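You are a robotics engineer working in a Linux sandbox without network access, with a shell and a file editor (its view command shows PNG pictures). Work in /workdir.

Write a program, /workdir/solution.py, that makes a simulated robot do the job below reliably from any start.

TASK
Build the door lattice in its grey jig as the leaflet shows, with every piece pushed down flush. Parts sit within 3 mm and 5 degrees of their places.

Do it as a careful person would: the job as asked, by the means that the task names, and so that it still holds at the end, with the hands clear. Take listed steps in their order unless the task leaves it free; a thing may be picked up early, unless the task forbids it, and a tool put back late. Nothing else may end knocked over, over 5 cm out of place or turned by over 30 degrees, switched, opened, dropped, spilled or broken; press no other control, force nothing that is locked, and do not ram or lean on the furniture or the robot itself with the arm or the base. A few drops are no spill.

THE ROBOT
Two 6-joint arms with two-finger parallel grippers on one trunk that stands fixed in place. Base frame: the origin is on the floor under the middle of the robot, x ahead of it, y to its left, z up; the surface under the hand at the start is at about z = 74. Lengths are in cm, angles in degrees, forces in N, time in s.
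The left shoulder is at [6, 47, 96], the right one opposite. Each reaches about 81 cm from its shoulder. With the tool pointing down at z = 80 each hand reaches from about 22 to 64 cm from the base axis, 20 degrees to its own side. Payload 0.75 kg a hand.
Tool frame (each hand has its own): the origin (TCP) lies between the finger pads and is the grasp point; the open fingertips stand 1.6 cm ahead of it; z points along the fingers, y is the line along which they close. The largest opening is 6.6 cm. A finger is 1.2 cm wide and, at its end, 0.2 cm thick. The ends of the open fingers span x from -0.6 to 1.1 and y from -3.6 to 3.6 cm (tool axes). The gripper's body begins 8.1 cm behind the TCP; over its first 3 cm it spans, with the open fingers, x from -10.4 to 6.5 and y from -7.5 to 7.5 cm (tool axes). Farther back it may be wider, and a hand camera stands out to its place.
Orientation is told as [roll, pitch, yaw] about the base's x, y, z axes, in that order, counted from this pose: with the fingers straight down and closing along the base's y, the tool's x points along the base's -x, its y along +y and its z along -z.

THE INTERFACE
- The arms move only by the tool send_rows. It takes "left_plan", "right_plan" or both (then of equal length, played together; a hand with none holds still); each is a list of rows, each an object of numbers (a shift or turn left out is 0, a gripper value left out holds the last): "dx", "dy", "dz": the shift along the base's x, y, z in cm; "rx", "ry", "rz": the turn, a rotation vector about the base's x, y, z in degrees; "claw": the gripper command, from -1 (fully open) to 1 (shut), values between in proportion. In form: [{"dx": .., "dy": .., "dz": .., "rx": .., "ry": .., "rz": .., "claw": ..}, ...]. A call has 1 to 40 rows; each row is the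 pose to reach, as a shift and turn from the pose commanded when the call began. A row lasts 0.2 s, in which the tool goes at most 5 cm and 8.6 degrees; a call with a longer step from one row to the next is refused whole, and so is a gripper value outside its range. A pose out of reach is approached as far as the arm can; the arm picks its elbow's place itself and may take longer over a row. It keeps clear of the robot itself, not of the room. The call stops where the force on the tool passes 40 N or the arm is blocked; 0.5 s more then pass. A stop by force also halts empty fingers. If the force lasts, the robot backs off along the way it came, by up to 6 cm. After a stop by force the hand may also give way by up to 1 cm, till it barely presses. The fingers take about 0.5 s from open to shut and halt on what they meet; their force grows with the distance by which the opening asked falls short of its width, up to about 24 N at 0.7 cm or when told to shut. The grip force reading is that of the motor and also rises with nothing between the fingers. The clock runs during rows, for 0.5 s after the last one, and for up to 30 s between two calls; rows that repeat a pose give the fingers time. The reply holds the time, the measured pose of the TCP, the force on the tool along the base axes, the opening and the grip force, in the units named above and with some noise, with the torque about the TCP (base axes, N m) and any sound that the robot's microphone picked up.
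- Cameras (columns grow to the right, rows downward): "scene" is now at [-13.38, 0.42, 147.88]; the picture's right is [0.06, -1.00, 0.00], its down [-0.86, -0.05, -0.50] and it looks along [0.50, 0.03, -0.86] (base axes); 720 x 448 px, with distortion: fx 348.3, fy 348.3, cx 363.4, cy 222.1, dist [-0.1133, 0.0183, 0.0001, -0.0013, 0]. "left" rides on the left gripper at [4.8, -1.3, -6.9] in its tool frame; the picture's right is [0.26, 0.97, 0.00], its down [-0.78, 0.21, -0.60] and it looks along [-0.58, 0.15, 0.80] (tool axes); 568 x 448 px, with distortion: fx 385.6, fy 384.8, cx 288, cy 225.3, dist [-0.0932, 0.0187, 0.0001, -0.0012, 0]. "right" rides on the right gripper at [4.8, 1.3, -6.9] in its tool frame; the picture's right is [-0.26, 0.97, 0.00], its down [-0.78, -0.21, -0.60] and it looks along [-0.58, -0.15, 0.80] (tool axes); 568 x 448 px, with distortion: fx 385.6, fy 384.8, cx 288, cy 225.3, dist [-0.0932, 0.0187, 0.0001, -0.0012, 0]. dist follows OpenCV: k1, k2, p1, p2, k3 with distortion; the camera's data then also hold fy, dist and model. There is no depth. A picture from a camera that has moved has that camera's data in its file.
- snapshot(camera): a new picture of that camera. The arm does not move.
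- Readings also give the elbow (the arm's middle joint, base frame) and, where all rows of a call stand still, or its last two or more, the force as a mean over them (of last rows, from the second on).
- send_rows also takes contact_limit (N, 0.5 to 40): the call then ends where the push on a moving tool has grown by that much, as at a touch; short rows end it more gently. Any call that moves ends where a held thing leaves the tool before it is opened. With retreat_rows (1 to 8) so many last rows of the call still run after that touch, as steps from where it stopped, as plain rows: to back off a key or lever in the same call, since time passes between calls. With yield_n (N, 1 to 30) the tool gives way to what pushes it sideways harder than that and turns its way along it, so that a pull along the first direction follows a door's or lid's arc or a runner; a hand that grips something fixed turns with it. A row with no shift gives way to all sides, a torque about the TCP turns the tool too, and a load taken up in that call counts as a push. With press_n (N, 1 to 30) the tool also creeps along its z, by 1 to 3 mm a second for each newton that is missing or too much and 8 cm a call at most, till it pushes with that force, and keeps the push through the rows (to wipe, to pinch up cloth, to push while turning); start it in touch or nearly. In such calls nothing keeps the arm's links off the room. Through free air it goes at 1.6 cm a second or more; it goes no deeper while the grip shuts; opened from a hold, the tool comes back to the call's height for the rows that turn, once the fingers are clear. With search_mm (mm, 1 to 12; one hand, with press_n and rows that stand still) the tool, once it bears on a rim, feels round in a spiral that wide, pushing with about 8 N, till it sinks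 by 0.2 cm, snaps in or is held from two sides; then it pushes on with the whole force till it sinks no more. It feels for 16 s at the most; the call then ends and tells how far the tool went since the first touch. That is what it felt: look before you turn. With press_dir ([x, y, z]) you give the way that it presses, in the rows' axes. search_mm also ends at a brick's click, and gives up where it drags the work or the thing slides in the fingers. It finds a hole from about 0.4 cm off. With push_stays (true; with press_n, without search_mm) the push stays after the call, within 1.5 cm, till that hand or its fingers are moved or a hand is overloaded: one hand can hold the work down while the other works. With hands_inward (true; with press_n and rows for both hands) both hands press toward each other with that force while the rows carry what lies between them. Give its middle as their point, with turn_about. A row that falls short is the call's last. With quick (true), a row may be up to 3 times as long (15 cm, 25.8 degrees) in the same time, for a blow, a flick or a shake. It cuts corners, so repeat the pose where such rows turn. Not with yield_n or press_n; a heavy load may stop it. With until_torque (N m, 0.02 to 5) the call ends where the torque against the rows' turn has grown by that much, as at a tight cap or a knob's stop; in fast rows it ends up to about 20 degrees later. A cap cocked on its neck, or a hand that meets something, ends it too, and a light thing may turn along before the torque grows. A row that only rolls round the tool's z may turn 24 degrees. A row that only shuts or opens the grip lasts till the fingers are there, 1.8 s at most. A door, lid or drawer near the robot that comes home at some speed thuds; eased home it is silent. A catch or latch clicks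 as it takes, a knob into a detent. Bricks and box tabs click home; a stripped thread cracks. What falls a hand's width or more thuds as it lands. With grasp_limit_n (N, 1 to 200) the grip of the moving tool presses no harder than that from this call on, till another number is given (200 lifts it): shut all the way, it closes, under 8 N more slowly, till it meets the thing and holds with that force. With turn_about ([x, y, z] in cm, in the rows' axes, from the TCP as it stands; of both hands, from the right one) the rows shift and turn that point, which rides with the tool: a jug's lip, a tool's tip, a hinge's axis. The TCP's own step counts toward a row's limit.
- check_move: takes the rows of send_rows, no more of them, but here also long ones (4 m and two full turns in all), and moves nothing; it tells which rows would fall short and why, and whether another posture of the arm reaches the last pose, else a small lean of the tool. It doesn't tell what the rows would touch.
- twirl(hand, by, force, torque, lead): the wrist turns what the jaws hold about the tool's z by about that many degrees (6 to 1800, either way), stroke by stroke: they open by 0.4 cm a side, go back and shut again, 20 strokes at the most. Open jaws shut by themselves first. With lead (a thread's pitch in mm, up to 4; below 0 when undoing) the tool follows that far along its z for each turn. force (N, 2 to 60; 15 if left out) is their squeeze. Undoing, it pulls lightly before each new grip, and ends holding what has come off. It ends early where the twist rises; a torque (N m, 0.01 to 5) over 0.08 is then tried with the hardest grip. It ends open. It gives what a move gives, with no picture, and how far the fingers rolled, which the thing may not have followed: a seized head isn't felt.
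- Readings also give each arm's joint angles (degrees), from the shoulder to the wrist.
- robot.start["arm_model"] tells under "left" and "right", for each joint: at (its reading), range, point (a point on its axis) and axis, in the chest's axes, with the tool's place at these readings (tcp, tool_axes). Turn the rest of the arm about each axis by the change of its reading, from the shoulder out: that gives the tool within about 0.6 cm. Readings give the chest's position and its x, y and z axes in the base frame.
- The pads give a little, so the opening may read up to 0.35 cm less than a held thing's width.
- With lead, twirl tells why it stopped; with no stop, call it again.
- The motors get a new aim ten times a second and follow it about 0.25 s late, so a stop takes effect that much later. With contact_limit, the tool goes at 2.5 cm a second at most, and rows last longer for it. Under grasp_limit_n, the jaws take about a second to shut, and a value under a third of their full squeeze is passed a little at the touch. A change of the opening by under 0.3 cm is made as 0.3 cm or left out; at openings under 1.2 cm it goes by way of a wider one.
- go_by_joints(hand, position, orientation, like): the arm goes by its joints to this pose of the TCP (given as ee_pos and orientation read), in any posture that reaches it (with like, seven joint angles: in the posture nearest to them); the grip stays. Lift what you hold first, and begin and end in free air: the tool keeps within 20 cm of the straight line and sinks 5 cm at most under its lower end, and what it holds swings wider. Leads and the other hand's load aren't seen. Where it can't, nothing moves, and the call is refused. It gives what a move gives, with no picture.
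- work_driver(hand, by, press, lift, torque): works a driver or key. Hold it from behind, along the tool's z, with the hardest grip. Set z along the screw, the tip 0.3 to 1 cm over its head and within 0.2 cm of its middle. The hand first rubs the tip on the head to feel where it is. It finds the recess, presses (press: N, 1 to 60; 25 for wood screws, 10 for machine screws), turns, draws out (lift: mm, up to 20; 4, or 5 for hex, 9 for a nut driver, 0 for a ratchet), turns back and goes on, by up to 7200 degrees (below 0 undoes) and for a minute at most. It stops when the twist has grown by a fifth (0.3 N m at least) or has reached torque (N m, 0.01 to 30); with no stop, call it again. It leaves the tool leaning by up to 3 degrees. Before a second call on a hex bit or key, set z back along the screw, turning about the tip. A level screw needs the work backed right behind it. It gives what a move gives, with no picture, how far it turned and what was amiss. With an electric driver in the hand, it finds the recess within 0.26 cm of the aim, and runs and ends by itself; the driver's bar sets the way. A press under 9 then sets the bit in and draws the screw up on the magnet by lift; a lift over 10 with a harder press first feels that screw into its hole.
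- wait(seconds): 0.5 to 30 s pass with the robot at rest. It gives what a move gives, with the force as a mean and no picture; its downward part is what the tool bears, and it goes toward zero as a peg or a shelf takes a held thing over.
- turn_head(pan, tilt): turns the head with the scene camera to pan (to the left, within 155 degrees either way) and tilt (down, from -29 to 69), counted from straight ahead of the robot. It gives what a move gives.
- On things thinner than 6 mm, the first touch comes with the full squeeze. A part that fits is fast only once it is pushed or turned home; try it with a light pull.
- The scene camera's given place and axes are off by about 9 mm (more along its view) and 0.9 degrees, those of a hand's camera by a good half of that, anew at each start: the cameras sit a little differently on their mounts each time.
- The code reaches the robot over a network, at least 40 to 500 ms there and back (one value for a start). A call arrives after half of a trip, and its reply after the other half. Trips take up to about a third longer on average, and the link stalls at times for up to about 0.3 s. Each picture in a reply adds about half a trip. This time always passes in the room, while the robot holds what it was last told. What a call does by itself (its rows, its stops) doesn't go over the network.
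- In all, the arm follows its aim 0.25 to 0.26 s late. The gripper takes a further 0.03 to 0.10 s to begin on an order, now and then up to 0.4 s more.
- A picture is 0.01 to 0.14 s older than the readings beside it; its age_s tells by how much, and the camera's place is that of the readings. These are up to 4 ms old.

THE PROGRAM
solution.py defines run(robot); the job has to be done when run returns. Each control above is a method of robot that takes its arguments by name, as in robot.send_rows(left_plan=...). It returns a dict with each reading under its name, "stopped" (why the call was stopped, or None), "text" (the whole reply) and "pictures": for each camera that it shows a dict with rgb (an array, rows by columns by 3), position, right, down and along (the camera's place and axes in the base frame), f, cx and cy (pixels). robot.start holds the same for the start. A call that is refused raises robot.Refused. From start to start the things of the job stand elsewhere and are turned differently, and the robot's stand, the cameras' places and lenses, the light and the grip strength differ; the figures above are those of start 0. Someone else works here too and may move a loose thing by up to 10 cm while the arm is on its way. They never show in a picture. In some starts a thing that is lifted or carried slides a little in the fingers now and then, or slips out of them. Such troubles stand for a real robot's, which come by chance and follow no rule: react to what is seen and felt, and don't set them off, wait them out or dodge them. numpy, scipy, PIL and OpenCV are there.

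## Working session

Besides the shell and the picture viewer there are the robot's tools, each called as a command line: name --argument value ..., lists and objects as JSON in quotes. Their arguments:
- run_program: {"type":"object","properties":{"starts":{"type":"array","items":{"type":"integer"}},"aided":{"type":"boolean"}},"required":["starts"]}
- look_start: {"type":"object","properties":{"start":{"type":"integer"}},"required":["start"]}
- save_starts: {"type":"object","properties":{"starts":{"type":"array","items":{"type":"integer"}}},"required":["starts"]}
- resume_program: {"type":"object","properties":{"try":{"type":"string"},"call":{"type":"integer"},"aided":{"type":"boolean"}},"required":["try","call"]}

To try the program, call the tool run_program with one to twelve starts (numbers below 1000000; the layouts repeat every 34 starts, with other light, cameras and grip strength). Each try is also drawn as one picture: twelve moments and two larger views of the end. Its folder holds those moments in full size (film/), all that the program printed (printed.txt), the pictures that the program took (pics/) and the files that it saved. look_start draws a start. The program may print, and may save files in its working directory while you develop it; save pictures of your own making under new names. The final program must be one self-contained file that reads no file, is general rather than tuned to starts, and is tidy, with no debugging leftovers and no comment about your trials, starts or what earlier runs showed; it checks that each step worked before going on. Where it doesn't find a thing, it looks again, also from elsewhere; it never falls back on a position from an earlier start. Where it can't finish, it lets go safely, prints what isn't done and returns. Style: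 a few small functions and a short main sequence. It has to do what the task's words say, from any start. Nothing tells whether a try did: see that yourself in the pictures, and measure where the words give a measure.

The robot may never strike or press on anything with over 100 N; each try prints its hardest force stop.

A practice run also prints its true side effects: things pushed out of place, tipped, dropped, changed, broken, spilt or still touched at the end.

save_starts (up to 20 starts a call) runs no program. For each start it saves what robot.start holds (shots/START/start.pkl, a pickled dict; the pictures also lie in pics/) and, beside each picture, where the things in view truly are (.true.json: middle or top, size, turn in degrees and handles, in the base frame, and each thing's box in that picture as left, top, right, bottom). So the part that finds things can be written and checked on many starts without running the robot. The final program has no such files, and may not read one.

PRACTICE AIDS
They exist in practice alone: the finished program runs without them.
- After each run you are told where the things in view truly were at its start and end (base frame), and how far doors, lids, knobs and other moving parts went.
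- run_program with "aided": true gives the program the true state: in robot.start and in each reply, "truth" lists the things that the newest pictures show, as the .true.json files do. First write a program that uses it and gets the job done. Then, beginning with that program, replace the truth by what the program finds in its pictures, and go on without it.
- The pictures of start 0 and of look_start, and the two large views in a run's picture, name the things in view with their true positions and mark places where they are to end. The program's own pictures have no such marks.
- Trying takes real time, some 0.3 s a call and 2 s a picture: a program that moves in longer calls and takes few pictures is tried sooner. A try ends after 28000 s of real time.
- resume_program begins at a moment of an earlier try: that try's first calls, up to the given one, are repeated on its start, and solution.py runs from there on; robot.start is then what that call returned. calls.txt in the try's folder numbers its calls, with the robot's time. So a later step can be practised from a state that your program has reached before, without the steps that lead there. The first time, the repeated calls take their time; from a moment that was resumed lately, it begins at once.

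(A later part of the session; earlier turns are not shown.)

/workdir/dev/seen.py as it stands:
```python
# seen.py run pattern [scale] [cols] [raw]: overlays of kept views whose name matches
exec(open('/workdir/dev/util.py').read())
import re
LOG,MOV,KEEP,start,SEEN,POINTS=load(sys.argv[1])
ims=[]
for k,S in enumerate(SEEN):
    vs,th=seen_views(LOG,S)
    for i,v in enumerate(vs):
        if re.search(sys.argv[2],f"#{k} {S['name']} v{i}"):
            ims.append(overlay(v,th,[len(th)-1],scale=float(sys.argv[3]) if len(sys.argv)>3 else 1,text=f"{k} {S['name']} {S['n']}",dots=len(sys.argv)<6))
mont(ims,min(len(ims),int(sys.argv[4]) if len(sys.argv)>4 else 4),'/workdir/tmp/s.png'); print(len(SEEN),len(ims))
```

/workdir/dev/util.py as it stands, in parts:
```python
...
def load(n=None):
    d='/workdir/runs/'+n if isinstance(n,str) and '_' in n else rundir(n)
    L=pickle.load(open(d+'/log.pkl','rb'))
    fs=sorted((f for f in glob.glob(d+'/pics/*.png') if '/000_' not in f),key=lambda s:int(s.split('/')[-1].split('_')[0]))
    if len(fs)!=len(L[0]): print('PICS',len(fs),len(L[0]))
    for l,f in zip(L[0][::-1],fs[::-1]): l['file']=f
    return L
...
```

View /workdir/tmp/s.png

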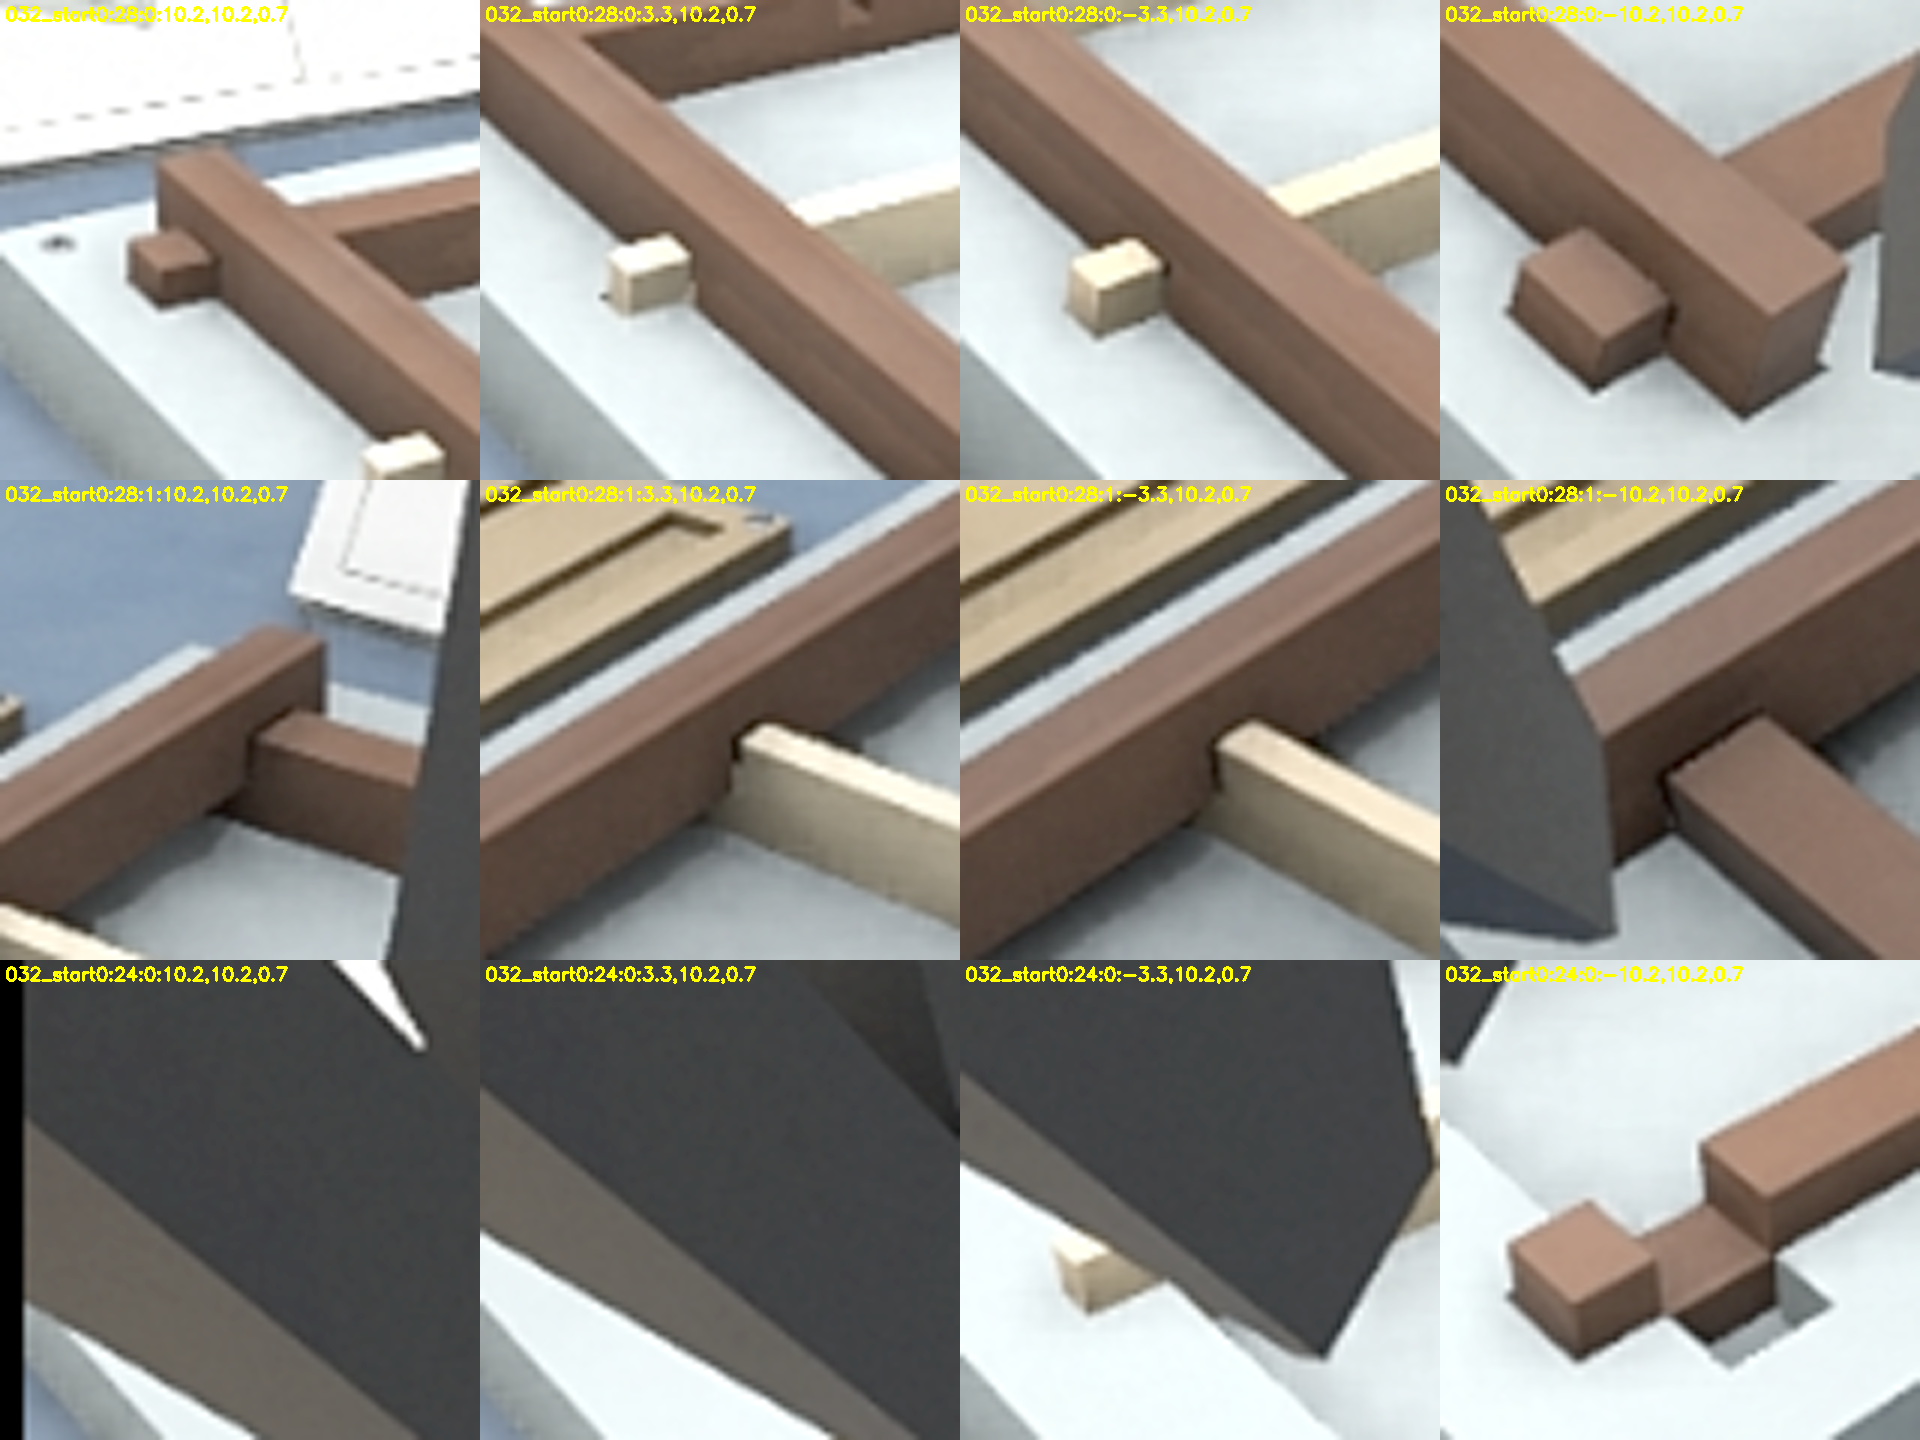

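```bash
cd /workdir && for s in 0 1 2 3 4 5 6 7; do echo == $s; sed -n '/POINT cal/,/POINT bar 4 done/p' runs/032_start$s/printed.txt | grep -v "look\|settle\|  # \|press [29] \|  go \|POINT" | sed -e 's/along=\[[^]]*\] aside=\[[^]]*\]/rub/' -e 's/  */ /g' | cut -c1-130 | head -42; done
```

```text
== 0
bar 1 left (0, 0, 0, 10, 1.2) False 18.5
 measure bar 1 0.98 [ 0.02 -0.02 -0.04 0.5 -0.06 0.03] [-0.48 17.48 -1.04 0.5 -0.06 0.03]
 gripped 1.12 [-0.09 -0.02 -0.06 0.14 -0.02 0.1 ]
 measure bar 1 0.82 [-0.06 -0.03 0.1 1.2 0.05 0.04] [-19.23 0.01 3.03 0.79 -0.76 -90.13]
bar 1 right (11.3, 0.4, 90, 34, 0.96) True 14.3
 measure bar 1 0.99 [ 0. 0.02 -0.04 -0.56 0.04 -0.21] [-18.98 -0. -1.34 -0.41 0.47 -90.21]
 gripped 0.87 [ 0.16 -0.05 -0.01 0.01 0.13 -0.16]
 measure bar 1 0.9 [-0.05 0.29 0.1 2.25 0.17 0.89] [ 10.74 -0.12 3.04 1.84 -1.36 -89.43]
 measure bar 1 0.96 [-0.05 0.04 -0.02 1.06 -0.05 0.02] [10.16 -0.05 -0.12 0.87 0.8 90.02]
bar 2 left (0, 0, 0, 10, 0.6) False 9.9
 measure bar 2 0.98 [-0.01 0. -0.01 0.02 -0.04 0.01] [-0.51 21.03 -1.01 0.02 -0.04 0.01]
 gripped 0.53 [ 0.03 -0.03 0.03 0.18 -0.09 0.07]
 measure bar 2 0.94 [-0.01 0. 0.03 0.79 0.18 0.11] [-19.14 -0.14 3.05 0.59 -0.47 -89.96]
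bar 2 right (8.0, 0.0, 180, 34, 0.6) True 5.7
 measure bar 2 0.99 [-0.01 -0.04 -0.03 -0.25 0.03 -0.08] [-19.04 0.01 -1.33 -0.17 0.22 -90.08]
 gripped 0.53 [ 0.07 -0. -0.06 -0.11 0.05 0.42]
 measure bar 2 0.72 [-0.34 0.03 0.29 2.96 0.52 -0.36] [ 3.36 0.19 3.25 2.75 -1.98 -90.19]
 measure bar 2 0.8 [ 0.19 -0.09 -0.16 -0.32 -0.58 0.11] [-19.19 -0.09 2.89 -0.64 -0.39 -89.63]
bar 2 right (8.0, 0.0, 180, 34, 0.6) True 5.7
 measure bar 2 1.0 [-0. 0.06 -0.02 -0.23 0. -0.36] [-18.94 0. -1.32 -0.18 0.18 -90.35]
 gripped 0.53 [-0.02 -0.03 -0.07 0.24 -0.01 -0.21]
 measure bar 2 0.73 [-0.41 0.02 0.28 2.86 0.62 -0.34] [ 3.45 0.32 3.2 2.69 -1.86 -90.37]
 measure bar 2 0.79 [ 0.18 -0.1 -0.1 -0.08 -0.47 0.06] [-19.3 -0.04 2.91 -0.34 -0.44 -89.63]
bar 2 right (8.0, 0.0, 180, 34, 0.6) True 5.7
 measure bar 2 0.99 [ 0.04 0.22 -0.02 -0.07 -0. -0.46] [-18.78 -0.04 -1.32 -0.06 0.06 -90.46]
 gripped 0.53 [ 0.06 0.04 0.03 -0.1 0.27 -0.2 ]
 measure bar 2 0.7 [-0.37 0.01 0.31 3.13 0.65 -0.31] [ 3.34 0.28 3.23 2.81 -2.06 -90.3 ]
 measure bar 2 0.8 [ 0.25 -0.02 -0.23 -0.66 -0.65 -0.14] [-19.09 -0.18 2.91 -0.81 0.18 -89.82]
bar 2 right (8.0, 0.0, 180, 34, 0.6) True 5.7
 measure bar 2 1.0 [ 0.05 0.08 -0.03 -0.23 0.04 -0.02] [-18.92 -0.05 -1.33 -0.15 0.21 -90.02]
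 gripped 0.53 [ 0.09 0.03 -0.02 -0.08 0.05 0.29]
 measure bar 2 0.71 [-0.3 0. 0.25 2.55 0.47 -0.28] [ 3.46 0.09 3.23 2.29 -1.64 -90.46]
 measure bar 2 0.92 [-0.05 0.03 -0.02 -0.69 0.04 -0.07] [ 3.27 -0.05 -0.12 -0.57 -0.51 89.93]
bar 3 left (8.0, 0.0, 180, 20, 0.6) True 3.6
 measure bar 3 0.98 [ 0. 0.01 -0.02 0.17 -0.09 0.03] [-0.5 24.31 -1.02 0.17 -0.09 0.03]
 gripped 0.53 [ 0.07 -0.01 0.06 -0.02 0.01 0.06]
 measure bar 3 0.65 [-0.06 -0.04 0.1 -1.04 0.13 0.03] [-3.36 -0.06 3.1 -0.84 -0.61 89.96]
 measure bar 3 0.99 [ 0.05 -0.03 -0.02 0.52 0. 0.04] [-3.27 0.05 -0.12 0.41 0.41 90.04]
bar 4 left (0, 0, 0, 20, 1.2) True 2.1
 measure bar 4 0.98 [ 0.03 -0. -0.06 0.47 -0.12 0.03] [-0.47 27.83 -1.06 0.47 -0.12 0.03]
 gripped 1.12 [ 0.03 0.06 0.14 -0.25 0.06 -0.2 ]
 measure bar 4 0.58 [-0.17 -0.15 0.23 -1.71 -0.13 0.35] [-10.5 0.15 3.19 -1.53 1.18 -89.98]
== 1
bar 1 left (0, 0, 180, 10, 1.2) False 18.4
 measure bar 1 0.97 [ 0.02 -0.02 -0.04 0.4 -0.02 -0.02] [-0.48 17.48 -1.04 0.4 -0.02 -0.02]
 gripped 1.09 [ 0.05 0.05 0.07 -0.15 0.19 -0.21]
 measure bar 1 0.84 [-0.06 -0.01 0.12 -3.04 -0.09 0.22] [-19.26 -0.17 3.11 -2.31 -2.34 89.85]
bar 1 right (11.3, 0.4, 90, 34, 0.96) True 14.1
 measure bar 1 0.99 [-0.01 0.01 -0.04 0.46 -0.04 -0.08] [-19.01 -0.01 -1.34 0.39 0.34 89.91]
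 gripped 0.86 [ 0.1 -0.08 0.01 0.05 0.27 -0. ]
 measure bar 1 0.86 [ 0.03 0.37 -0.19 2.37 -0.89 -0.36] [ 10.71 -0.18 2.7 0.96 -2.55 -90.51]
 measure bar 1 0.96 [ 0.05 0.07 -0.02 1.22 0.1 -0.09] [10.13 0.05 -0.12 0.88 1.04 89.9 ]
bar 2 left (0, 0, 180, 10, 0.6) False 9.7
 measure bar 2 0.98 [-0. 0. -0.01 0.27 -0.06 0.05] [-0.5 21.03 -1.01 0.27 -0.06 0.05]
 gripped 0.51 [ 0.12 0.05 0.06 -0.09 0.2 0.08]
 measure bar 2 0.9 [-0.05 -0.05 0.05 -2.43 -0. -0.14] [-19.15 -0.26 3.12 -1.89 -1.65 89.77]
bar 2 right (8.0, 0.0, 180, 30, 0.6) True 5.6
 measure bar 2 1.0 [-0.12 0.02 -0.03 0.27 -0.01 -0. ] [-19.02 -0.12 -1.33 0.22 0.2 90. ]
 gripped 0.51 [ 0.03 -0.04 -0.11 0.29 0.17 -0.06]
 measure bar 2 0.63 [ 0.03 0.06 -0.66 0.91 -4.94 -0.99] [ 3.41 -0.03 2.27 -3.41 -4.18 -91.17]
 measure bar 2 0.99 [ 0.04 0.04 -0.02 0.46 0.04 -0.09] [ 3.26 0.04 -0.12 0.33 0.39 89.91]
bar 3 left (6.7, 0.0, 180, 20, 0.6) True 3.6
 measure bar 3 0.98 [-0. 0.01 -0.02 0.23 -0.03 0.02] [-0.5 24.31 -1.02 0.23 -0.03 0.02]
 gripped 0.51 [-0.02 0.06 0.04 0.06 -0.1 -0.15]
 STOP 167 stopped in row 4 (left hand): the held thing left the tool; the commanded pose is now the measured one
bar 3: the left arm was stopped
 seek bar 3 -0.8 24.2 0.24 [15.48 33.81 0.38 -0.82 -0.55 61.3 ]
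 seek bar 3 14 -33 0.25 [ 20.15 -33.18 -0.31 0.14 0.38 -50.7 ]
 seek bar 3 -18 -28 0.39 [ -1.66 -22.58 -1.83 -1.65 4.72 5.45]
 seek bar 3 0 -35 0.24 [ 13.47 -34.22 -0.08 0.19 0.49 -82.57]
 seek bar 3 0 0 0.24 [-13.15 12.71 -0.39 -0.08 0.48 44.28]
 seek bar 3 -20 0 0.43 [-13.11 25.47 -0.95 -2.83 2.99 85.53]
 seek bar 3 -13.1 25.5 0.6 [-2.31 24.53 0.23 0.46 0.71 -0.15]
 measure bar 3 0.98 [ 2.79 -0.24 -1.01 0.26 0.25 0.03] [-1.04 24.3 -0.8 0.73 0.96 -0.13]
bar 3 left (6.7, 0.0, 180, 20, 0.6) True 3.6
 measure bar 3 0.97 [ 0. -0.01 -0.03 0.18 -0.07 0.05] [-1.03 24.29 -0.83 0.91 0.89 -0.08]
 gripped 0.51 [ 0.25 -0.04 -0.02 0.07 0.44 0.09]
 measure bar 3 0.71 [-0.13 -0. 0.11 -2.55 0.31 -0.23] [-3.35 -0.22 3.15 -2.36 -1.92 89.71]
 measure bar 3 0.99 [ 0.04 0.03 -0.02 0.91 -0. 0.03] [-3.33 0.04 -0.12 0.72 0.71 90.03]
bar 4 left (0, 0, 0, 20, 1.2) True 2.1
 measure bar 4 0.97 [ 0.02 0. -0.04 0.37 -0.04 0.04] [-0.48 27.83 -1.04 0.37 -0.04 0.04]
 gripped 1.09 [ 0.2 0.1 0.01 -0.16 0.46 -0.21]
 measure bar 4 0.76 [ 0.1 0. 0.14 2.05 -0.27 0.2 ] [-10.41 -0.11 3.07 1.09 -1.59 -89.69]
 measure bar 4 0.96 [-0.06 0.06 -0.01 1.8 0.01 0.03] [-10.26 -0.06 -0.11 1.41 1.42 90.02]
== 2
bar 1 left (0, 0, 0, 10, 1.2) False 18.7
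 measure bar 1 0.97 [ 0.02 -0.02 -0.04 0.47 -0.01 -0.01] [-0.48 17.48 -1.04 0.47 -0.01 -0.01]
 gripped 1.1 [ 0.11 -0.03 0.01 0.01 0.34 0.07]
 measure bar 1 0.79 [ 0.05 0.04 -0.01 3.63 0.06 0.28] [-19.22 -0.21 2.96 3.04 -2.83 -89.71]
bar 1 right (11.3, 0.4, 90, 38, 0.96) True 14.5
 measure bar 1 0.98 [-0.01 -0.05 -0.04 -0.49 0.04 0.04] [-19.05 0.01 -1.34 -0.36 0.42 -89.96]
 gripped 0.86 [ 0.12 -0.06 0.04 -0.04 0.18 -0.02]
 measure bar 1 0.77 [ 0.06 0.1 0.06 3.74 -0.05 0.51] [ 10.3 -0.49 2.93 2.89 -3.18 -89.76]
 measure bar 1 0.97 [ -0.06 0.08 -0.03 0. 1.97 -179.94] [ 10.12 -0.06 -0.13 -0.98 0.99 -89.95]
bar 2 left (0, 0, 0, 10, 0.6) False 10.5
 measure bar 2 0.98 [-0. 0. -0.01 0.16 -0.06 0.05] [-0.5 21.03 -1.01 0.16 -0.06 0.05]
 gripped 0.51 [ 0.17 -0.01 0.16 0.13 0.29 0.03]
 measure bar 2 0.82 [0.05 0.06 0.06 2.66 0.01 0.18] [-19.23 -0.46 3.05 2.05 -2.31 -89.84]
bar 2 right (8.0, 0.0, 180, 34, 0.6) True 6.3
 measure bar 2 1.0 [ 0.02 -0.03 -0.02 -0.15 0.03 0.18] [-19.03 -0.02 -1.32 -0.09 0.14 -89.82]
 gripped 0.51 [ 0.07 -0.07 0.05 0.32 0.14 -0.12]
 measure bar 2 0.65 [-0.13 0.08 0.17 1.34 0.4 -0.59] [ 3.4 -0.05 3.14 1.36 -0.89 -90.69]
 measure bar 2 0.82 [ 0.13 0.01 -0.08 0.63 -0.54 0.02] [-19.04 -0.06 2.97 0.17 -1.04 -90.02]
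bar 2 right (8.0, 0.0, 180, 34, 0.6) True 6.3
 measure bar 2 0.99 [-0.1 -0. -0.02 -0.22 0.02 -0.12] [-19. 0.1 -1.32 -0.16 0.19 -90.12]
 gripped 0.51 [ 0.12 -0.09 -0.01 0.11 -0.03 -0.16]
 measure bar 2 0.66 [-0.18 0.06 0.13 1.29 0.36 -0.55] [ 3.45 -0.02 3.19 1.14 -0.75 -90.49]
 measure bar 2 0.83 [ 0.15 0.03 -0.05 0.26 -0.61 -0.04] [-19.15 -0.02 3.01 -0.18 -0.74 -89.84]
bar 2 right (8.0, 0.0, 180, 34, 0.6) True 6.3
 measure bar 2 0.99 [-0.03 0.05 -0.02 -0.18 0.03 -0.07] [-18.95 0.03 -1.32 -0.12 0.17 -90.07]
 gripped 0.51 [ 0.09 -0.13 -0.09 0.42 0.24 -0.06]
 measure bar 2 0.67 [-0.26 0.03 0.13 1.8 0.31 -0.54] [ 3.4 -0.15 3.02 1.74 -1.11 -90.7 ]
 measure bar 2 0.8 [ 0.16 0.03 -0.67 0.27 -4.7 0.08] [-19.05 -0.27 2.37 -3.51 -3.73 -89.65]
bar 2 right (8.0, 0.0, 180, 34, 0.6) True 6.3
 measure bar 2 0.99 [-0.14 -0. -0.02 -0.18 0.02 0.25] [-19. 0.14 -1.32 -0.12 0.16 -89.75]
 gripped 0.51 [ 0.06 -0.03 0.09 0.24 0.07 0.27]
 measure bar 2 0.65 [-0.16 0.06 0.11 1.41 0.34 -0.38] [ 3.34 -0.02 3.2 1.5 -0.85 -90.38]
 measure bar 2 0.84 [ 0.17 0.04 -0.03 0.06 -0.65 -0.15] [-19.03 -0.14 3.04 -0.23 -0.65 -90.19]
bar 2 right (8.0, 0.0, 180, 34, 0.6) True 6.3
 measure bar 2 0.99 [-0.06 0.09 -0.02 -0.18 0.02 -0.15] [-18.91 0.06 -1.32 -0.13 0.16 -90.15]
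 gripped 0.51 [ 0.05 -0.11 -0.1 0.12 0.05 0.09]
 measure bar 2 0.68 [-0.22 0.02 0.14 1.75 0.46 -0.37] [ 3.37 0.01 3.06 1.67 -1.09 -90.29]
 measure bar 2 0.84 [ 0.15 0.06 -0.05 0.06 -0.63 -0.14] [-19.12 0.08 3.16 -0.35 -0.24 -90.12]
bar 2 right (8.0, 0.0, 180, 34, 0.6) True 6.3
 measure bar 2 0.99 [-0.06 0.05 -0.02 -0.21 0.02 -0.19] [-18.95 0.06 -1.32 -0.14 0.18 -90.19]
 gripped 0.51 [-0.01 -0.06 -0.08 0.16 -0.14 0.05]
 measure bar 2 0.65 [-0.21 0.06 0.13 1.4 0.33 -0.56] [ 3.32 0.09 3.13 1.23 -0.57 -90.52]
== 3
bar 1 left (0, 0, 0, 10, 1.2) False 18.4
 measure bar 1 0.99 [ 0.02 -0.02 -0.03 0.35 -0.07 0.04] [-0.48 17.48 -1.03 0.35 -0.07 0.04]
 gripped 1.12 [-0.15 0.08 -0.09 0.08 -0.01 -0.1 ]
 measure bar 1 0.73 [ 0.08 -0.04 0.12 1.48 0.15 0.15] [-19.44 -0.19 2.93 1.01 -1.04 -90.08]
bar 1 right (11.3, 0.4, 90, 34, 0.96) True 14.1
 measure bar 1 0.98 [ 0.07 0.15 -0.04 -0.4 0.02 -0.11] [-18.85 -0.07 -1.34 -0.3 0.33 -90.11]
 gripped 0.86 [ 0.11 0.03 0. -0.04 0.27 0.08]
 measure bar 1 0.87 [ 0.14 0.34 -0.09 1.88 -0.1 0.57] [ 10.65 -0.36 2.84 1.29 -1.29 -89.65]
 measure bar 1 0.95 [ 0.04 0.02 -0.03 1.12 0.03 -0.08] [10.18 0.04 -0.13 0.86 0.9 89.92]
bar 2 left (0, 0, 0, 10, 0.6) False 9.5
 measure bar 2 0.97 [-0. 0. -0.01 0.25 -0.07 0.05] [-0.5 21.03 -1.01 0.25 -0.07 0.05]
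 gripped 0.52 [-0.24 0.1 -0.07 0.11 -0.3 -0.03]
 measure bar 2 0.88 [ 0.04 0.01 -0.06 1.11 0.33 0.21] [-19.06 -0.22 3.04 0.9 -0.46 -89.84]
bar 2 right (8.0, 0.0, 180, 30, 0.6) True 5.4
 measure bar 2 0.99 [ 0.1 -0.04 -0.03 -0.19 0.04 -0.47] [-19.04 -0.1 -1.33 -0.12 0.18 -90.47]
 gripped 0.52 [ 0.03 0.04 -0.07 -0.13 0.01 0.29]
 measure bar 2 0.58 [ 0.07 0.16 -0.02 1.37 -0.42 -1.43] [ 3.8 -0.26 2.95 0.75 -1.6 -91.48]
 measure bar 2 0.77 [-0.12 0.02 0.05 0.34 0.39 0.53] [-19.2 0.24 3.03 0.63 0.34 -89.32]
bar 2 right (8.0, 0.0, 180, 30, 0.6) True 5.4
 measure bar 2 0.99 [-0.1 -0.02 -0.02 -0.21 0.03 0.36] [-19.02 0.1 -1.32 -0.14 0.19 -89.64]
 gripped 0.52 [ 0.07 0.04 -0.09 -0.01 0.2 -0.15]
 measure bar 2 0.63 [-0.14 0. -0.19 1.93 -1.59 -0.29] [ 3.39 -0.01 2.75 0.06 -2.88 -90.51]
 measure bar 2 0.99 [-0.02 0.01 -0.02 0.58 0.02 -0.25] [ 3.29 -0.02 -0.12 0.44 0.47 89.75]
bar 3 left (8.0, 0.0, 180, 20, 0.6) True 3.7
 measure bar 3 0.99 [ 0.01 0.01 -0.03 0.32 -0.09 0.03] [-0.49 24.31 -1.03 0.32 -0.09 0.03]
 gripped 0.52 [-0.07 0.04 -0.01 -0.12 -0.13 -0.31]
 measure bar 3 0.62 [ 0.11 -0.35 -0.12 -1.51 -0.53 0.76] [-3.05 -0.03 2.84 -0.97 -1.38 90.52]
 measure bar 3 0.8 [ 0.02 0.34 0.08 2.57 0.31 -1.29] [-3.64 0.02 -0.02 1.77 2.25 88.7 ]
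bar 3 right (6.7, 0.0, 180, 10, 0.6) True 2.8
 measure bar 3 0.59 [ 0.21 0.1 0.06 0.22 0.06 -0.29] [-3.74 0.23 0.05 1.89 2.47 88.41]
 gripped 0.52 [-0.07 0.05 -0.01 0.11 -0.08 0.01]
 measure bar 3 0.62 [ 0.24 0.12 0.26 2.62 -2.16 -0.79] [ -3.04 -0.32 3.32 0.25 -4.12 -90.98]
 measure bar 3 0.98 [-0.01 0.05 -0.02 1.19 0.01 -0.03] [-3.35 -0.01 -0.12 0.93 0.94 89.97]
bar 4 left (0, 0, 0, 20, 1.2) True 2.1
 measure bar 4 0.98 [ 0.03 -0.01 -0.05 0.48 -0.12 0.01] [-0.47 27.82 -1.05 0.48 -0.12 0.01]
 gripped 1.12 [-0.11 0. -0.05 0.04 -0.1 0.11]
 measure bar 4 0.59 [ 0.07 -0.15 0.23 -4.28 -0.02 -0.07] [-10.48 -0.18 3.22 -3.49 3.54 -90. ]
 measure bar 4 0.97 [ 0.01 0.05 -0. 1.79 -0.02 0.03] [-10.25 0.01 -0.1 1.43 1.39 90.03]
== 4
bar 1 left (0, 0, 0, 10, 1.2) False 18.5
 measure bar 1 0.98 [ 0.02 -0.02 -0.04 0.41 -0.07 0.02] [-0.48 17.48 -1.04 0.41 -0.07 0.02]
 gripped 1.13 [ 0.3 0.01 0. -0.12 0.36 0.24]
 measure bar 1 0.82 [0.01 0.01 0.13 3.87 0.41 0.07] [-19.18 -0.03 3.32 3.3 -2.66 -90.06]
bar 1 right (11.3, 0.4, 90, 34, 0.96) True 14.3
 measure bar 1 0.98 [ 0.08 0.1 -0.04 -0.51 0.05 -0.04] [-18.9 -0.08 -1.34 -0.37 0.44 -90.04]
 gripped 0.86 [ 0.03 -0.05 0.03 0.04 0.23 -0.05]
 measure bar 1 0.91 [ 0.08 0.23 -0.03 2.69 0.23 0.67] [ 10.76 -0.35 2.66 1.81 -2.11 -89.38]
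 measure bar 1 0.96 [ 0. 0.02 -0.03 1.12 -0.01 0.01] [10.18 0. -0.13 0.88 0.88 90.01]
bar 2 left (0, 0, 180, 10, 0.6) False 9.8
 measure bar 2 0.98 [ 0.01 -0.01 -0.02 0.26 -0.09 0.05] [-0.49 21.02 -1.02 0.26 -0.09 0.05]
 gripped 0.5 [ 0.12 -0.05 0.07 0.21 0.03 0.09]
 measure bar 2 0.78 [ 0.04 -0.07 0.02 -3.23 0.69 0.11] [-19.07 -0.09 3.04 -2.97 -1.99 89.9 ]
bar 2 right (8.0, 0.0, 180, 30, 0.6) True 5.7
 measure bar 2 0.97 [-0.21 -0.05 0.02 -0.02 0.05 -0.31] [-18.95 -0.21 -1.28 -0.06 0.03 89.69]
 gripped 0.5 [ 0.04 0.13 0.05 0.07 -0.17 -0.25]
 measure bar 2 0.7 [ 0.02 0.09 -0.06 1.29 -0.39 -1. ] [ 3.45 -0.39 3. 0.62 -1.06 -91.02]
 measure bar 2 0.82 [-0.01 -0.04 0.05 0.84 0.02 0.38] [-19.14 0.07 3.15 0.67 -0.62 -89.41]
bar 2 right (8.0, 0.0, 180, 30, 0.6) True 5.7
 measure bar 2 0.98 [-0.28 -0.08 0.01 0.07 -0.07 0.2 ] [-19.08 0.28 -1.29 0.01 -0.11 -89.8 ]
 gripped 0.5 [-0. 0.17 -0.01 -0.3 0.12 0.07]
 measure bar 2 0.7 [ 0.1 0.15 -0.45 1.32 -3.32 -1.39] [ 3.47 -0.26 2.65 -1.57 -3.83 -91.68]
 measure bar 2 0.65 [ 0.56 0.18 0.44 3.31 5.05 -179.71] [ 3.12 0.56 0.34 -0.87 4.18 -89.78]
 measure bar 2 0.63 [ 0.57 0.19 0.44 3.62 -2.16 0.27] [ 3.11 0.57 0.34 4.55 1.15 90.23]
bar 2 right (8.0, 0.0, 180, 44, 0.6) True 8.5
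 measure bar 2 0.65 [-0.02 0.01 0.01 -0.16 0.12 -0.11] [ 3.11 0.55 0.35 4.33 1.12 90.12]
 gripped 0.5 [ 0.05 0.09 -0.08 -0.34 0.2 0.5 ]
 measure bar 2 0.68 [ 0.21 -0.3 0.29 3.12 0.42 0.11] [ 2.9 -0.04 3.39 2.85 -2.09 -90.05]
 measure bar 2 0.98 [ 0.03 0.03 -0.02 -0.63 0.1 -0.09] [ 3.27 0.03 -0.12 -0.57 -0.42 89.91]
bar 3 left (8.0, 0.0, 180, 20, 0.6) True 3.6
 measure bar 3 0.98 [ 0.01 0.01 -0.02 0.36 -0.11 0.06] [-0.49 24.31 -1.02 0.36 -0.11 0.06]
 gripped 0.5 [-0.04 0.1 -0.03 -0.01 -0.17 -0.14]
 measure bar 3 0.61 [-0.05 -0.09 0.11 -3.73 0.42 -0.34] [-3.42 -0.2 3.06 -3.25 -2.55 89.39]
 measure bar 3 0.94 [ 0.04 -0.01 -0.02 0.08 0.05 0.13] [-3.29 0.04 -0.12 0.03 0.1 90.13]
bar 4 left (0, 0, 0, 20, 1.2) True 2.1
 measure bar 4 0.97 [ 0.02 -0. -0.04 0.47 -0.1 0.05] [-0.48 27.83 -1.04 0.47 -0.1 0.05]
 gripped 1.1 [-0.07 0.06 0.04 0.01 -0.03 0.02]
 measure bar 4 0.71 [-0.11 -0.02 0.14 2.69 0.38 0.32] [-10.47 -0.35 3.28 2.39 -1.51 -90.14]
 measure bar 4 0.97 [-0.02 0.04 0.01 1.8 -0.06 0.06] [-10.24 -0.02 -0.09 1.46 1.37 90.05]
== 5
bar 1 left (0, 0, 0, 10, 1.2) False 18.1
 measure bar 1 0.97 [ 0.02 -0.02 -0.04 0.39 -0.03 -0.02] [-0.48 17.48 -1.04 0.39 -0.03 -0.02]
 gripped 1.1 [ 0.1 -0. 0.11 -0.12 0.15 -0.11]
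 measure bar 1 0.78 [0.04 0.03 0.17 3.49 0.09 0.19] [-19.14 -0.17 3.15 2.73 -2.61 -89.96]
bar 1 right (11.3, 0.4, 90, 30, 0.96) True 13.8
 measure bar 1 0.99 [ 0.06 -0.04 -0.05 -0.53 0.03 0.16] [-19.04 -0.06 -1.35 -0.39 0.44 -89.84]
 gripped 0.0 [-0.02 0.06 -0.06 -0.24 -0.09 0.13]
bar 1: bar 1 is not in the fingers
 seek bar 1 -19.0 -0.1 0.96 [-28.19 -2.79 -0.4 -1.28 0.33 86.79]
 seek bar 1 -28.2 -2.8 0.97 [-28.04 -3.72 -1.04 0.46 -1.83 -93.06]
 measure bar 1 0.83 [ 1.79 -0.2 -0.27 -4.37 0.65 -0.44] [-28.24 -4. -1.31 -2.38 2.23 -93.51]
bar 1 right (11.3, 0.4, 90, 30, 0.96) True 13.9
 measure bar 1 0.85 [ 0.05 -0.04 0.01 -1.13 -0.11 -0.11] [-28.29 -4.04 -1.29 -3.34 3.06 -93.6 ]
 SAYS 93 right hand out of reach, approached as far as the arm can: row 2 (row 2: the arm would meet the robot's body; short by 0.
 gripped 0.0 [ 0.77 -5.33 5.43 29.01 -6.77 71.33]
bar 1: bar 1 is not in the fingers
 seek bar 1 -44.9 -10.6 0.34 [-27.65 -0.93 -1.15 5.05 5.52 -81.96]
 seek bar 1 14 -33 0.25 [ 20.18 -33. -0.43 0.03 0.3 -54.3 ]
 seek bar 1 -18 -28 0.29 [-26.4 -3.22 1.19 -2.18 -2.12 75.32]
 seek bar 1 0 -35 0.27 [-18.58 -44.42 -0.85 -2.25 -1.58 -91.56]
 seek bar 1 0 0 0.52 [-27.1 -6.03 0.98 1.55 -1.08 -92.98]
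 seek bar 1 -27.1 -6.0 0.62 [-28. -3.4 -1.06 0.6 -2.64 88.94]
 measure bar 1 0.99 [ 0.85 0.18 -0.31 2.79 2.35 -2.63] [-28.19 -4.03 -1.4 1.03 1.38 86.34]
bar 1 right (11.3, 0.4, 90, 30, 0.96) True 13.9
 measure bar 1 0.0 [ 0. -0. 0. 0. 0. 0.] [-28.19 -4.03 -1.4 1.03 1.38 86.34]
 seek bar 1 -28.2 -4.0 0.62 [-27.95 -3.27 -1.14 0.87 -1.89 89.23]
 measure bar 1 0.98 [ 0.65 0.22 -0.25 1.87 2.08 -2.92] [-28.17 -4.12 -1.42 0.77 1.22 86.33]
bar 1 right (11.3, 0.4, 90, 30, 0.96) True 13.9
 measure bar 1 0.0 [ 0. 0. 0. -0. 0. 0.] [-28.17 -4.12 -1.42 0.77 1.22 86.33]
 seek bar 1 -28.2 -4.1 0.62 [-27.96 -3.24 -1.1 1.35 -1.7 89.45]
 measure bar 1 0.98 [ 0.64 0.22 -0.26 1.77 2.15 -3.13] [-28.19 -4.09 -1.39 1.1 1.4 86.35]
bar 1 right (11.3, 0.4, 90, 30, 0.96) True 13.9
 measure bar 1 0.0 [ 0. 0. 0. 0. 0. -0.] [-28.19 -4.09 -1.39 1.1 1.4 86.35]
 seek bar 1 -28.2 -4.1 0.62 [-27.87 -3.2 -1.24 1.21 -2.64 89.88]
 measure bar 1 0.97 [ 0.55 0.3 -0.15 2.05 2.84 -3.64] [-28.17 -4.14 -1.44 0.67 1.23 86.28]
bar 1 right (11.3, 0.4, 90, 30, 0.96) True 13.9
 measure bar 1 0.0 [ 0. 0. 0. -0. -0. 0.] [-28.17 -4.14 -1.44 0.67 1.23 86.28]
 seek bar 1 -28.2 -4.1 0.62 [-27.78 -3.4 -1.32 0.67 2. -91.21]
 measure bar 1 0.98 [ 2.24 -0.37 -0.08 -0.57 -1.98 -2.5 ] [-28.17 -4.13 -1.42 -1.41 0.93 -93.69]
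bar 1 right (11.3, 0.4, 90, 30, 0.96) True 13.9
 measure bar 1 0.0 [ 0. 0. 0. -0. -0. -0.] [-28.17 -4.13 -1.42 -1.41 0.93 -93.69]
 seek bar 1 -28.2 -4.1 0.62 [-27.94 -3. -1.1 2.35 -2.4 90.18]
== 6
bar 1 left (0, 0, 180, 10, 1.2) False 18.9
 measure bar 1 0.98 [ 0.02 -0.02 -0.05 0.43 0.02 -0.08] [-0.48 17.48 -1.05 0.43 0.02 -0.08]
 gripped 1.1 [-0.15 0.05 0. 0.15 -0.29 -0.21]
 measure bar 1 0.86 [ 0.07 0.07 0.12 -1.33 0.2 0.28] [-19.36 -0.12 3.01 -1.06 -0.78 90.07]
bar 1 right (11.3, 0.4, 90, 38, 0.96) True 14.6
 measure bar 1 0.99 [ 0.12 -0.01 -0.04 0.52 -0.02 -0.06] [-18.99 0.12 -1.34 0.42 0.39 89.94]
 gripped 0.85 [ 0.15 -0.02 0.02 -0.25 0.03 -0.38]
 measure bar 1 0.79 [ 0.04 0.24 -0.03 3.05 -0.45 0.04] [ 10.61 -0.01 2.83 2.17 -2.96 -89.98]
 measure bar 1 0.96 [ 0.01 0.05 -0.02 -0.02 1.9 -179.99] [ 10.15 0.01 -0.12 -0.96 0.94 -90. ]
bar 2 left (0, 0, 180, 10, 0.6) False 10.9
 measure bar 2 0.97 [-0. 0. -0.01 0.2 -0.05 0.04] [-0.5 21.03 -1.01 0.2 -0.05 0.04]
 gripped 0.5 [-0.04 -0.02 -0. 0.06 0.12 0.15]
 measure bar 2 0.8 [ 0.04 0.03 0.01 -2.32 -0.16 0.21] [-19.14 -0.05 2.82 -1.77 -1.9 90.13]
bar 2 right (8.0, 0.0, 180, 38, 0.6) True 6.7
 measure bar 2 1.0 [ 0.05 0.04 -0.03 0.29 -0.02 -0.13] [-19.04 0.05 -1.33 0.24 0.21 89.87]
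 gripped 0.5 [-0.01 0.03 -0.05 -0.01 -0.06 0.16]
 measure bar 2 0.7 [-0.23 0.03 0.2 2.38 0.7 -0.36] [ 3.57 0.19 3.19 2.58 -1.32 -90.45]
 measure bar 2 0.82 [ 0.17 -0.06 -0.1 -0.25 -0.63 0.03] [-19.06 -0.04 2.98 -0.32 -0.36 -90.01]
bar 2 right (8.0, 0.0, 180, 38, 0.6) True 6.7
 measure bar 2 0.99 [-0. 0.05 -0.03 -0.19 0. 0.13] [-18.95 0. -1.33 -0.14 0.15 -89.87]
 gripped 0.5 [ 0.11 0.11 0. 0.08 -0.01 -0.01]
 measure bar 2 0.68 [-0.24 0.02 0.22 2.51 0.67 -0.43] [ 3.57 0.16 3.24 2.5 -1.49 -90.29]
 measure bar 2 0.82 [ 0.15 -0.05 -0.11 -0.38 -0.51 0.13] [-18.84 -0.15 3.06 -0.37 -0.05 -89.87]
bar 2 right (8.0, 0.0, 180, 38, 0.6) True 6.7
 measure bar 2 0.99 [-0.11 -0.04 -0.02 -0.24 -0.01 -0.07] [-19.04 0.11 -1.32 -0.2 0.18 -90.07]
 gripped 0.5 [-0.06 0.02 -0.14 0.09 0.06 0.08]
 measure bar 2 0.72 [-0.26 0.01 0.2 2.36 0.78 -0.36] [ 3.24 0.18 3.09 2.45 -1.16 -90.43]
 measure bar 2 0.84 [ 0.16 -0.04 -0.08 -0.37 -0.58 0.11] [-19.08 -0.32 3.09 -0.53 -0.01 -89.85]
bar 2 right (8.0, 0.0, 180, 38, 0.6) True 6.7
 measure bar 2 0.99 [-0.1 0.04 -0.03 -0.22 0.01 -0.15] [-18.96 0.1 -1.33 -0.16 0.18 -90.15]
 gripped 0.5 [ 0.01 0.14 -0.1 0.09 0.15 -0.11]
 measure bar 2 0.68 [-0.28 0.01 0.18 2.46 0.64 -0.51] [ 3.31 0.14 3.17 2.39 -1.56 -90.27]
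 measure bar 2 0.82 [ 0.18 -0.04 -0.07 -0.29 -0.45 0.2 ] [-19.15 -0.34 3.24 -0.45 -0.21 -89.68]
bar 2 right (8.0, 0.0, 180, 38, 0.6) True 6.7
 measure bar 2 0.99 [-0.03 -0.07 -0.03 -0.16 0.03 0.24] [-19.07 0.03 -1.33 -0.11 0.15 -89.76]
 gripped 0.5 [-0.1 -0.07 -0.06 0.41 -0.06 -0.11]
 measure bar 2 0.72 [-0.24 0.03 0.19 2.68 0.61 -0.48] [ 3.39 0.15 2.99 2.49 -1.53 -90.32]
 measure bar 2 0.85 [ 0.11 -0.09 -0.04 -0.19 -0.52 0.28] [-19.06 0.01 3.08 -0.31 -0.31 -89.55]
bar 2 right (8.0, 0.0, 180, 38, 0.6) True 6.7
 measure bar 2 0.99 [ 0.07 -0.02 -0.03 -0.16 0.01 0.07] [-19.02 -0.07 -1.33 -0.11 0.13 -89.93]
 gripped 0.5 [ 0.11 -0.09 -0.09 0.15 0.24 0.33]
 measure bar 2 0.69 [-0.3 0.07 0.18 2.74 0.69 -0.64] [ 3.41 0.17 3.29 2.66 -1.58 -90.52]
== 7
bar 1 left (0, 0, 180, 10, 1.2) False 18.2
 measure bar 1 0.97 [ 0.02 -0.02 -0.04 0.37 -0.02 -0.01] [-0.48 17.48 -1.04 0.37 -0.02 -0.01]
 gripped 1.12 [-0.08 0.06 -0.05 0.03 -0.14 -0.09]
 measure bar 1 0.68 [ 0.07 0.09 0.22 -1.99 -0.31 0.14] [-19.3 -0.08 3.17 -1.37 -1.78 90.07]
bar 1 right (11.3, 0.4, 90, 34, 0.96) True 14.0
 measure bar 1 0.96 [-0.21 -0.14 -0.03 0.34 -0.06 -0.05] [-18.86 -0.21 -1.33 0.31 0.22 89.95]
 gripped 0.85 [ 0.25 -0.07 0.01 -0. 0.41 -0.17]
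 measure bar 1 0.89 [ 0.17 0.51 -0.03 2.23 0.02 0.7 ] [ 10.87 -0.38 2.89 1.59 -1.75 -89.54]
 measure bar 1 0.96 [ 0.04 0.03 -0.02 1.1 0.06 -0.07] [10.17 0.04 -0.12 0.81 0.91 89.93]
bar 2 left (0, 0, 0, 10, 0.6) False 9.4
 measure bar 2 0.99 [ 0. -0. -0.02 0.29 -0.07 0.06] [-0.5 21.03 -1.02 0.29 -0.07 0.06]
 gripped 0.52 [ 0.07 0.01 0.01 0.09 -0. 0.1 ]
 measure bar 2 0.78 [-0.06 -0.02 0.12 2. 1.02 0.5 ] [-19.18 -0.05 3.18 2.37 -1.1 -89.5 ]
bar 2 right (8.0, 0.0, 180, 30, 0.6) True 5.3
 measure bar 2 0.98 [ 0.09 -0.16 0.02 -0.15 -0.05 -0.63] [-19.16 -0.09 -1.28 -0.15 0.08 -90.63]
 gripped 0.51 [0.12 0.08 0.02 0.12 0.41 0.25]
 measure bar 2 0.62 [ 0.13 0.16 0.1 0.61 -0.21 -1.39] [ 3.59 -0.15 3.05 0.29 -0.53 -91.71]
 measure bar 2 1.0 [ 0.05 -0.05 -0. 0.08 1.78 179.93] [ 3.35 0.05 -0.1 0.85 -0.93 -90.06]
bar 3 left (6.7, 0.0, 180, 20, 0.6) True 3.5
 measure bar 3 0.99 [ 0.01 0. -0.03 0.26 -0.06 0.03] [-0.49 24.3 -1.03 0.26 -0.06 0.03]
 gripped 0.51 [ 0.3 0.06 0.07 -0.25 0.19 0.09]
 measure bar 3 0.63 [ 0.01 -0.12 0.04 -3.17 -0.03 0.05] [-3.17 -0.08 2.95 -2.58 -2.31 90.03]
 measure bar 3 0.65 [ 0.09 0.62 0.45 2.45 1.98 -2.57] [-3.92 0.09 0.35 0.37 3.46 87.4 ]
bar 3 right (6.7, 0.0, 180, 10, 0.6) True 2.7
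 measure bar 3 0.57 [-0.04 0.01 0.01 0.01 0.12 -0.23] [-3.93 0.05 0.36 0.28 3.57 87.17]
 gripped 0.51 [ 0.19 0.17 0.22 -0.52 0.47 0.31]
 measure bar 3 0.62 [ 0.02 0.08 -0.02 2.86 -0.54 -0.56] [ -3.15 -0.07 2.91 1.59 -2.81 -90.95]
 measure bar 3 0.99 [-0. 0.05 -0.01 0.16 0. 0.01] [-3.35 -0. -0.11 0.12 0.13 90.01]
bar 4 left (0, 0, 0, 20, 1.2) True 2.0
 measure bar 4 0.98 [ 0.03 -0.01 -0.05 0.49 -0.1 0.03] [-0.47 27.82 -1.05 0.49 -0.1 0.03]
 gripped 1.11 [-0.05 0.01 -0.04 -0.04 0.11 -0.26]
 measure bar 4 0.63 [-0.19 -0.11 0.23 -0.63 0.95 0.37] [-10.49 0.15 3.12 -0.03 1.16 -89.65]
 measure bar 4 0.96 [-0.04 0.01 0.01 1.71 -0.08 0.09] [-10.21 -0.04 -0.09 1.4 1.28 90.08]
```

```bash
cd /workdir && grep -h SAYS runs/032_start*/printed.txt | cut -c1-220 | sort -k3 | uniq -c -f2 | head -20; python3 dev/seen.py 032_start5 '^#(5|6|7|8) ' 1 3; python3 - <<'E'
exec(open('/workdir/dev/util.py').read())
L=load('032_start5')
for m in L[1]:
    if 85<m['n']<125: print(m['n'],m['name'],m['r']['right_ee_pos'])
E
```

```text
      1    SAYS 93 right hand out of reach, approached as far as the arm can: row 2 (row 2: the arm would meet the robot's body; short by 0.5 cm and 5.0 degrees)
17 6
87 send_rows [20.33, -18.6, 87.2]
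89 send_rows [20.26, -18.66, 87.18]
90 send_rows [21.06, -17.62, 84.45]
91 send_rows [21.13, -17.56, 84.41]
93 send_rows [21.16, -17.5, 84.44]
94 send_rows [17.36, -17.23, 88.72]
95 send_rows [18.84, -16.75, 87.11]
96 send_rows [20.69, -16.73, 85.46]
97 send_rows [21.64, -16.72, 84.2]
98 send_rows [18.41, -16.71, 87.9]
99 send_rows [20.4, -16.6, 85.77]
100 send_rows [22.96, -16.99, 82.88]
101 send_rows [24.73, -17.43, 81.21]
102 send_rows [21.01, -17.22, 85.23]
103 send_rows [22.51, -17.02, 83.39]
104 send_rows [24.8, -17.41, 81.01]
105 send_rows [25.72, -17.59, 79.72]
106 send_rows [21.93, -17.46, 83.88]
107 send_rows [23.26, -17.2, 82.33]
108 send_rows [25.57, -17.61, 80.32]
109 send_rows [26.56, -17.78, 79.0]
110 send_rows [21.28, -17.34, 83.93]
111 send_rows [21.12, -16.9, 82.98]
112 send_rows [21.58, -16.84, 82.42]
113 send_rows [21.55, -16.88, 82.4]
114 send_rows [21.49, -16.93, 82.39]
115 send_rows [32.03, -38.69, 101.92]
116 send_rows [32.15, -38.69, 101.95]
117 send_rows [5.06, -17.77, 90.51]
118 send_rows [5.05, -17.6, 90.53]
119 send_rows [5.04, -17.58, 90.53]
121 send_rows [5.04, -17.56, 90.54]
123 send_rows [48.03, -38.74, 93.49]
124 send_rows [48.2, -38.68, 93.52]
```

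View /workdir/runs/032_start5/film.png

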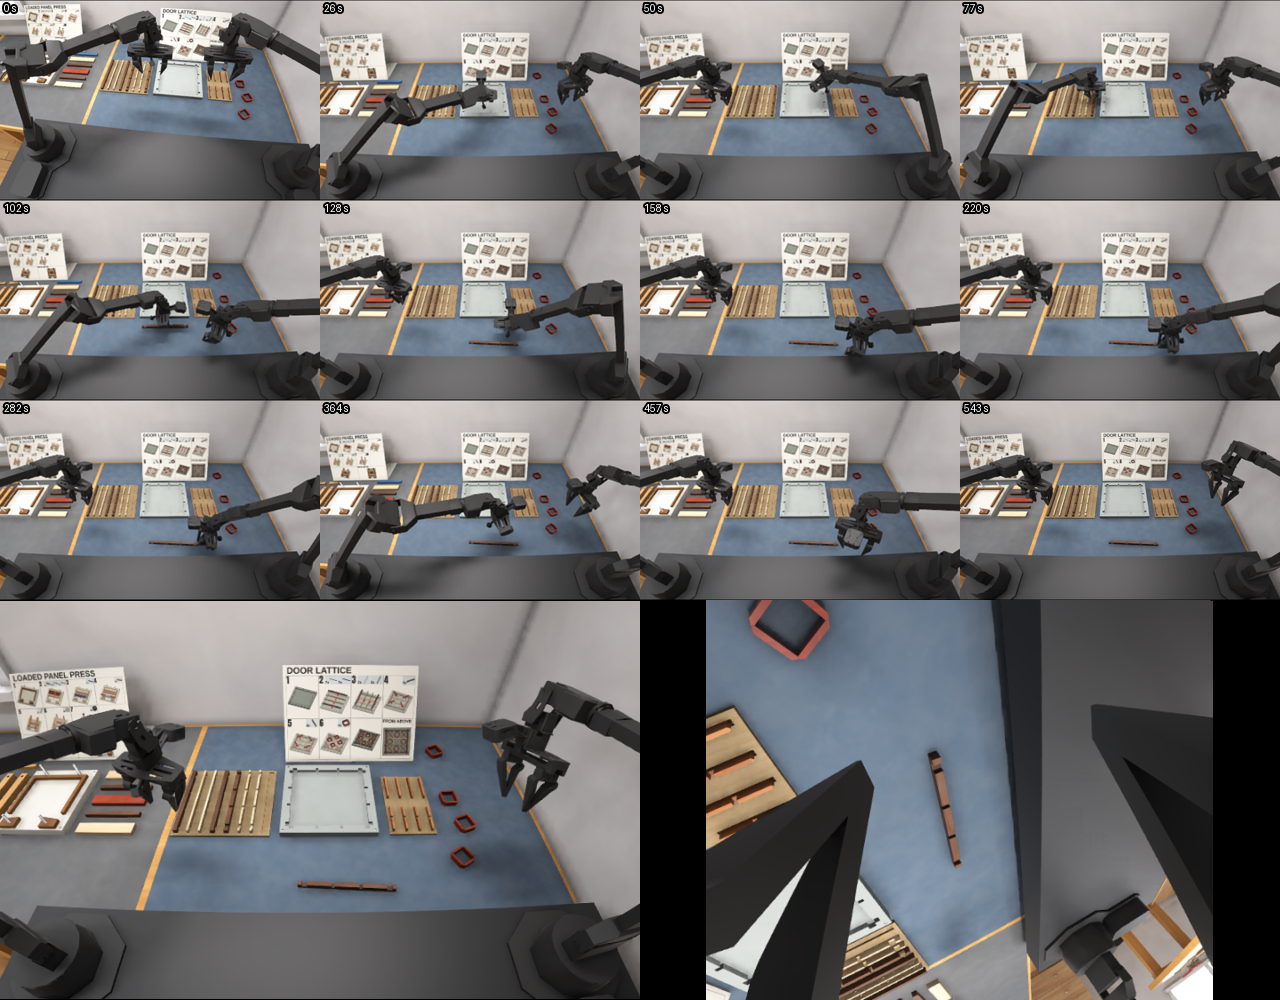

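```bash
cd /workdir && python3 dev/seen.py 032_start0 '^#(7|23|26) ' 1.3 2
```

```text
69 5
```

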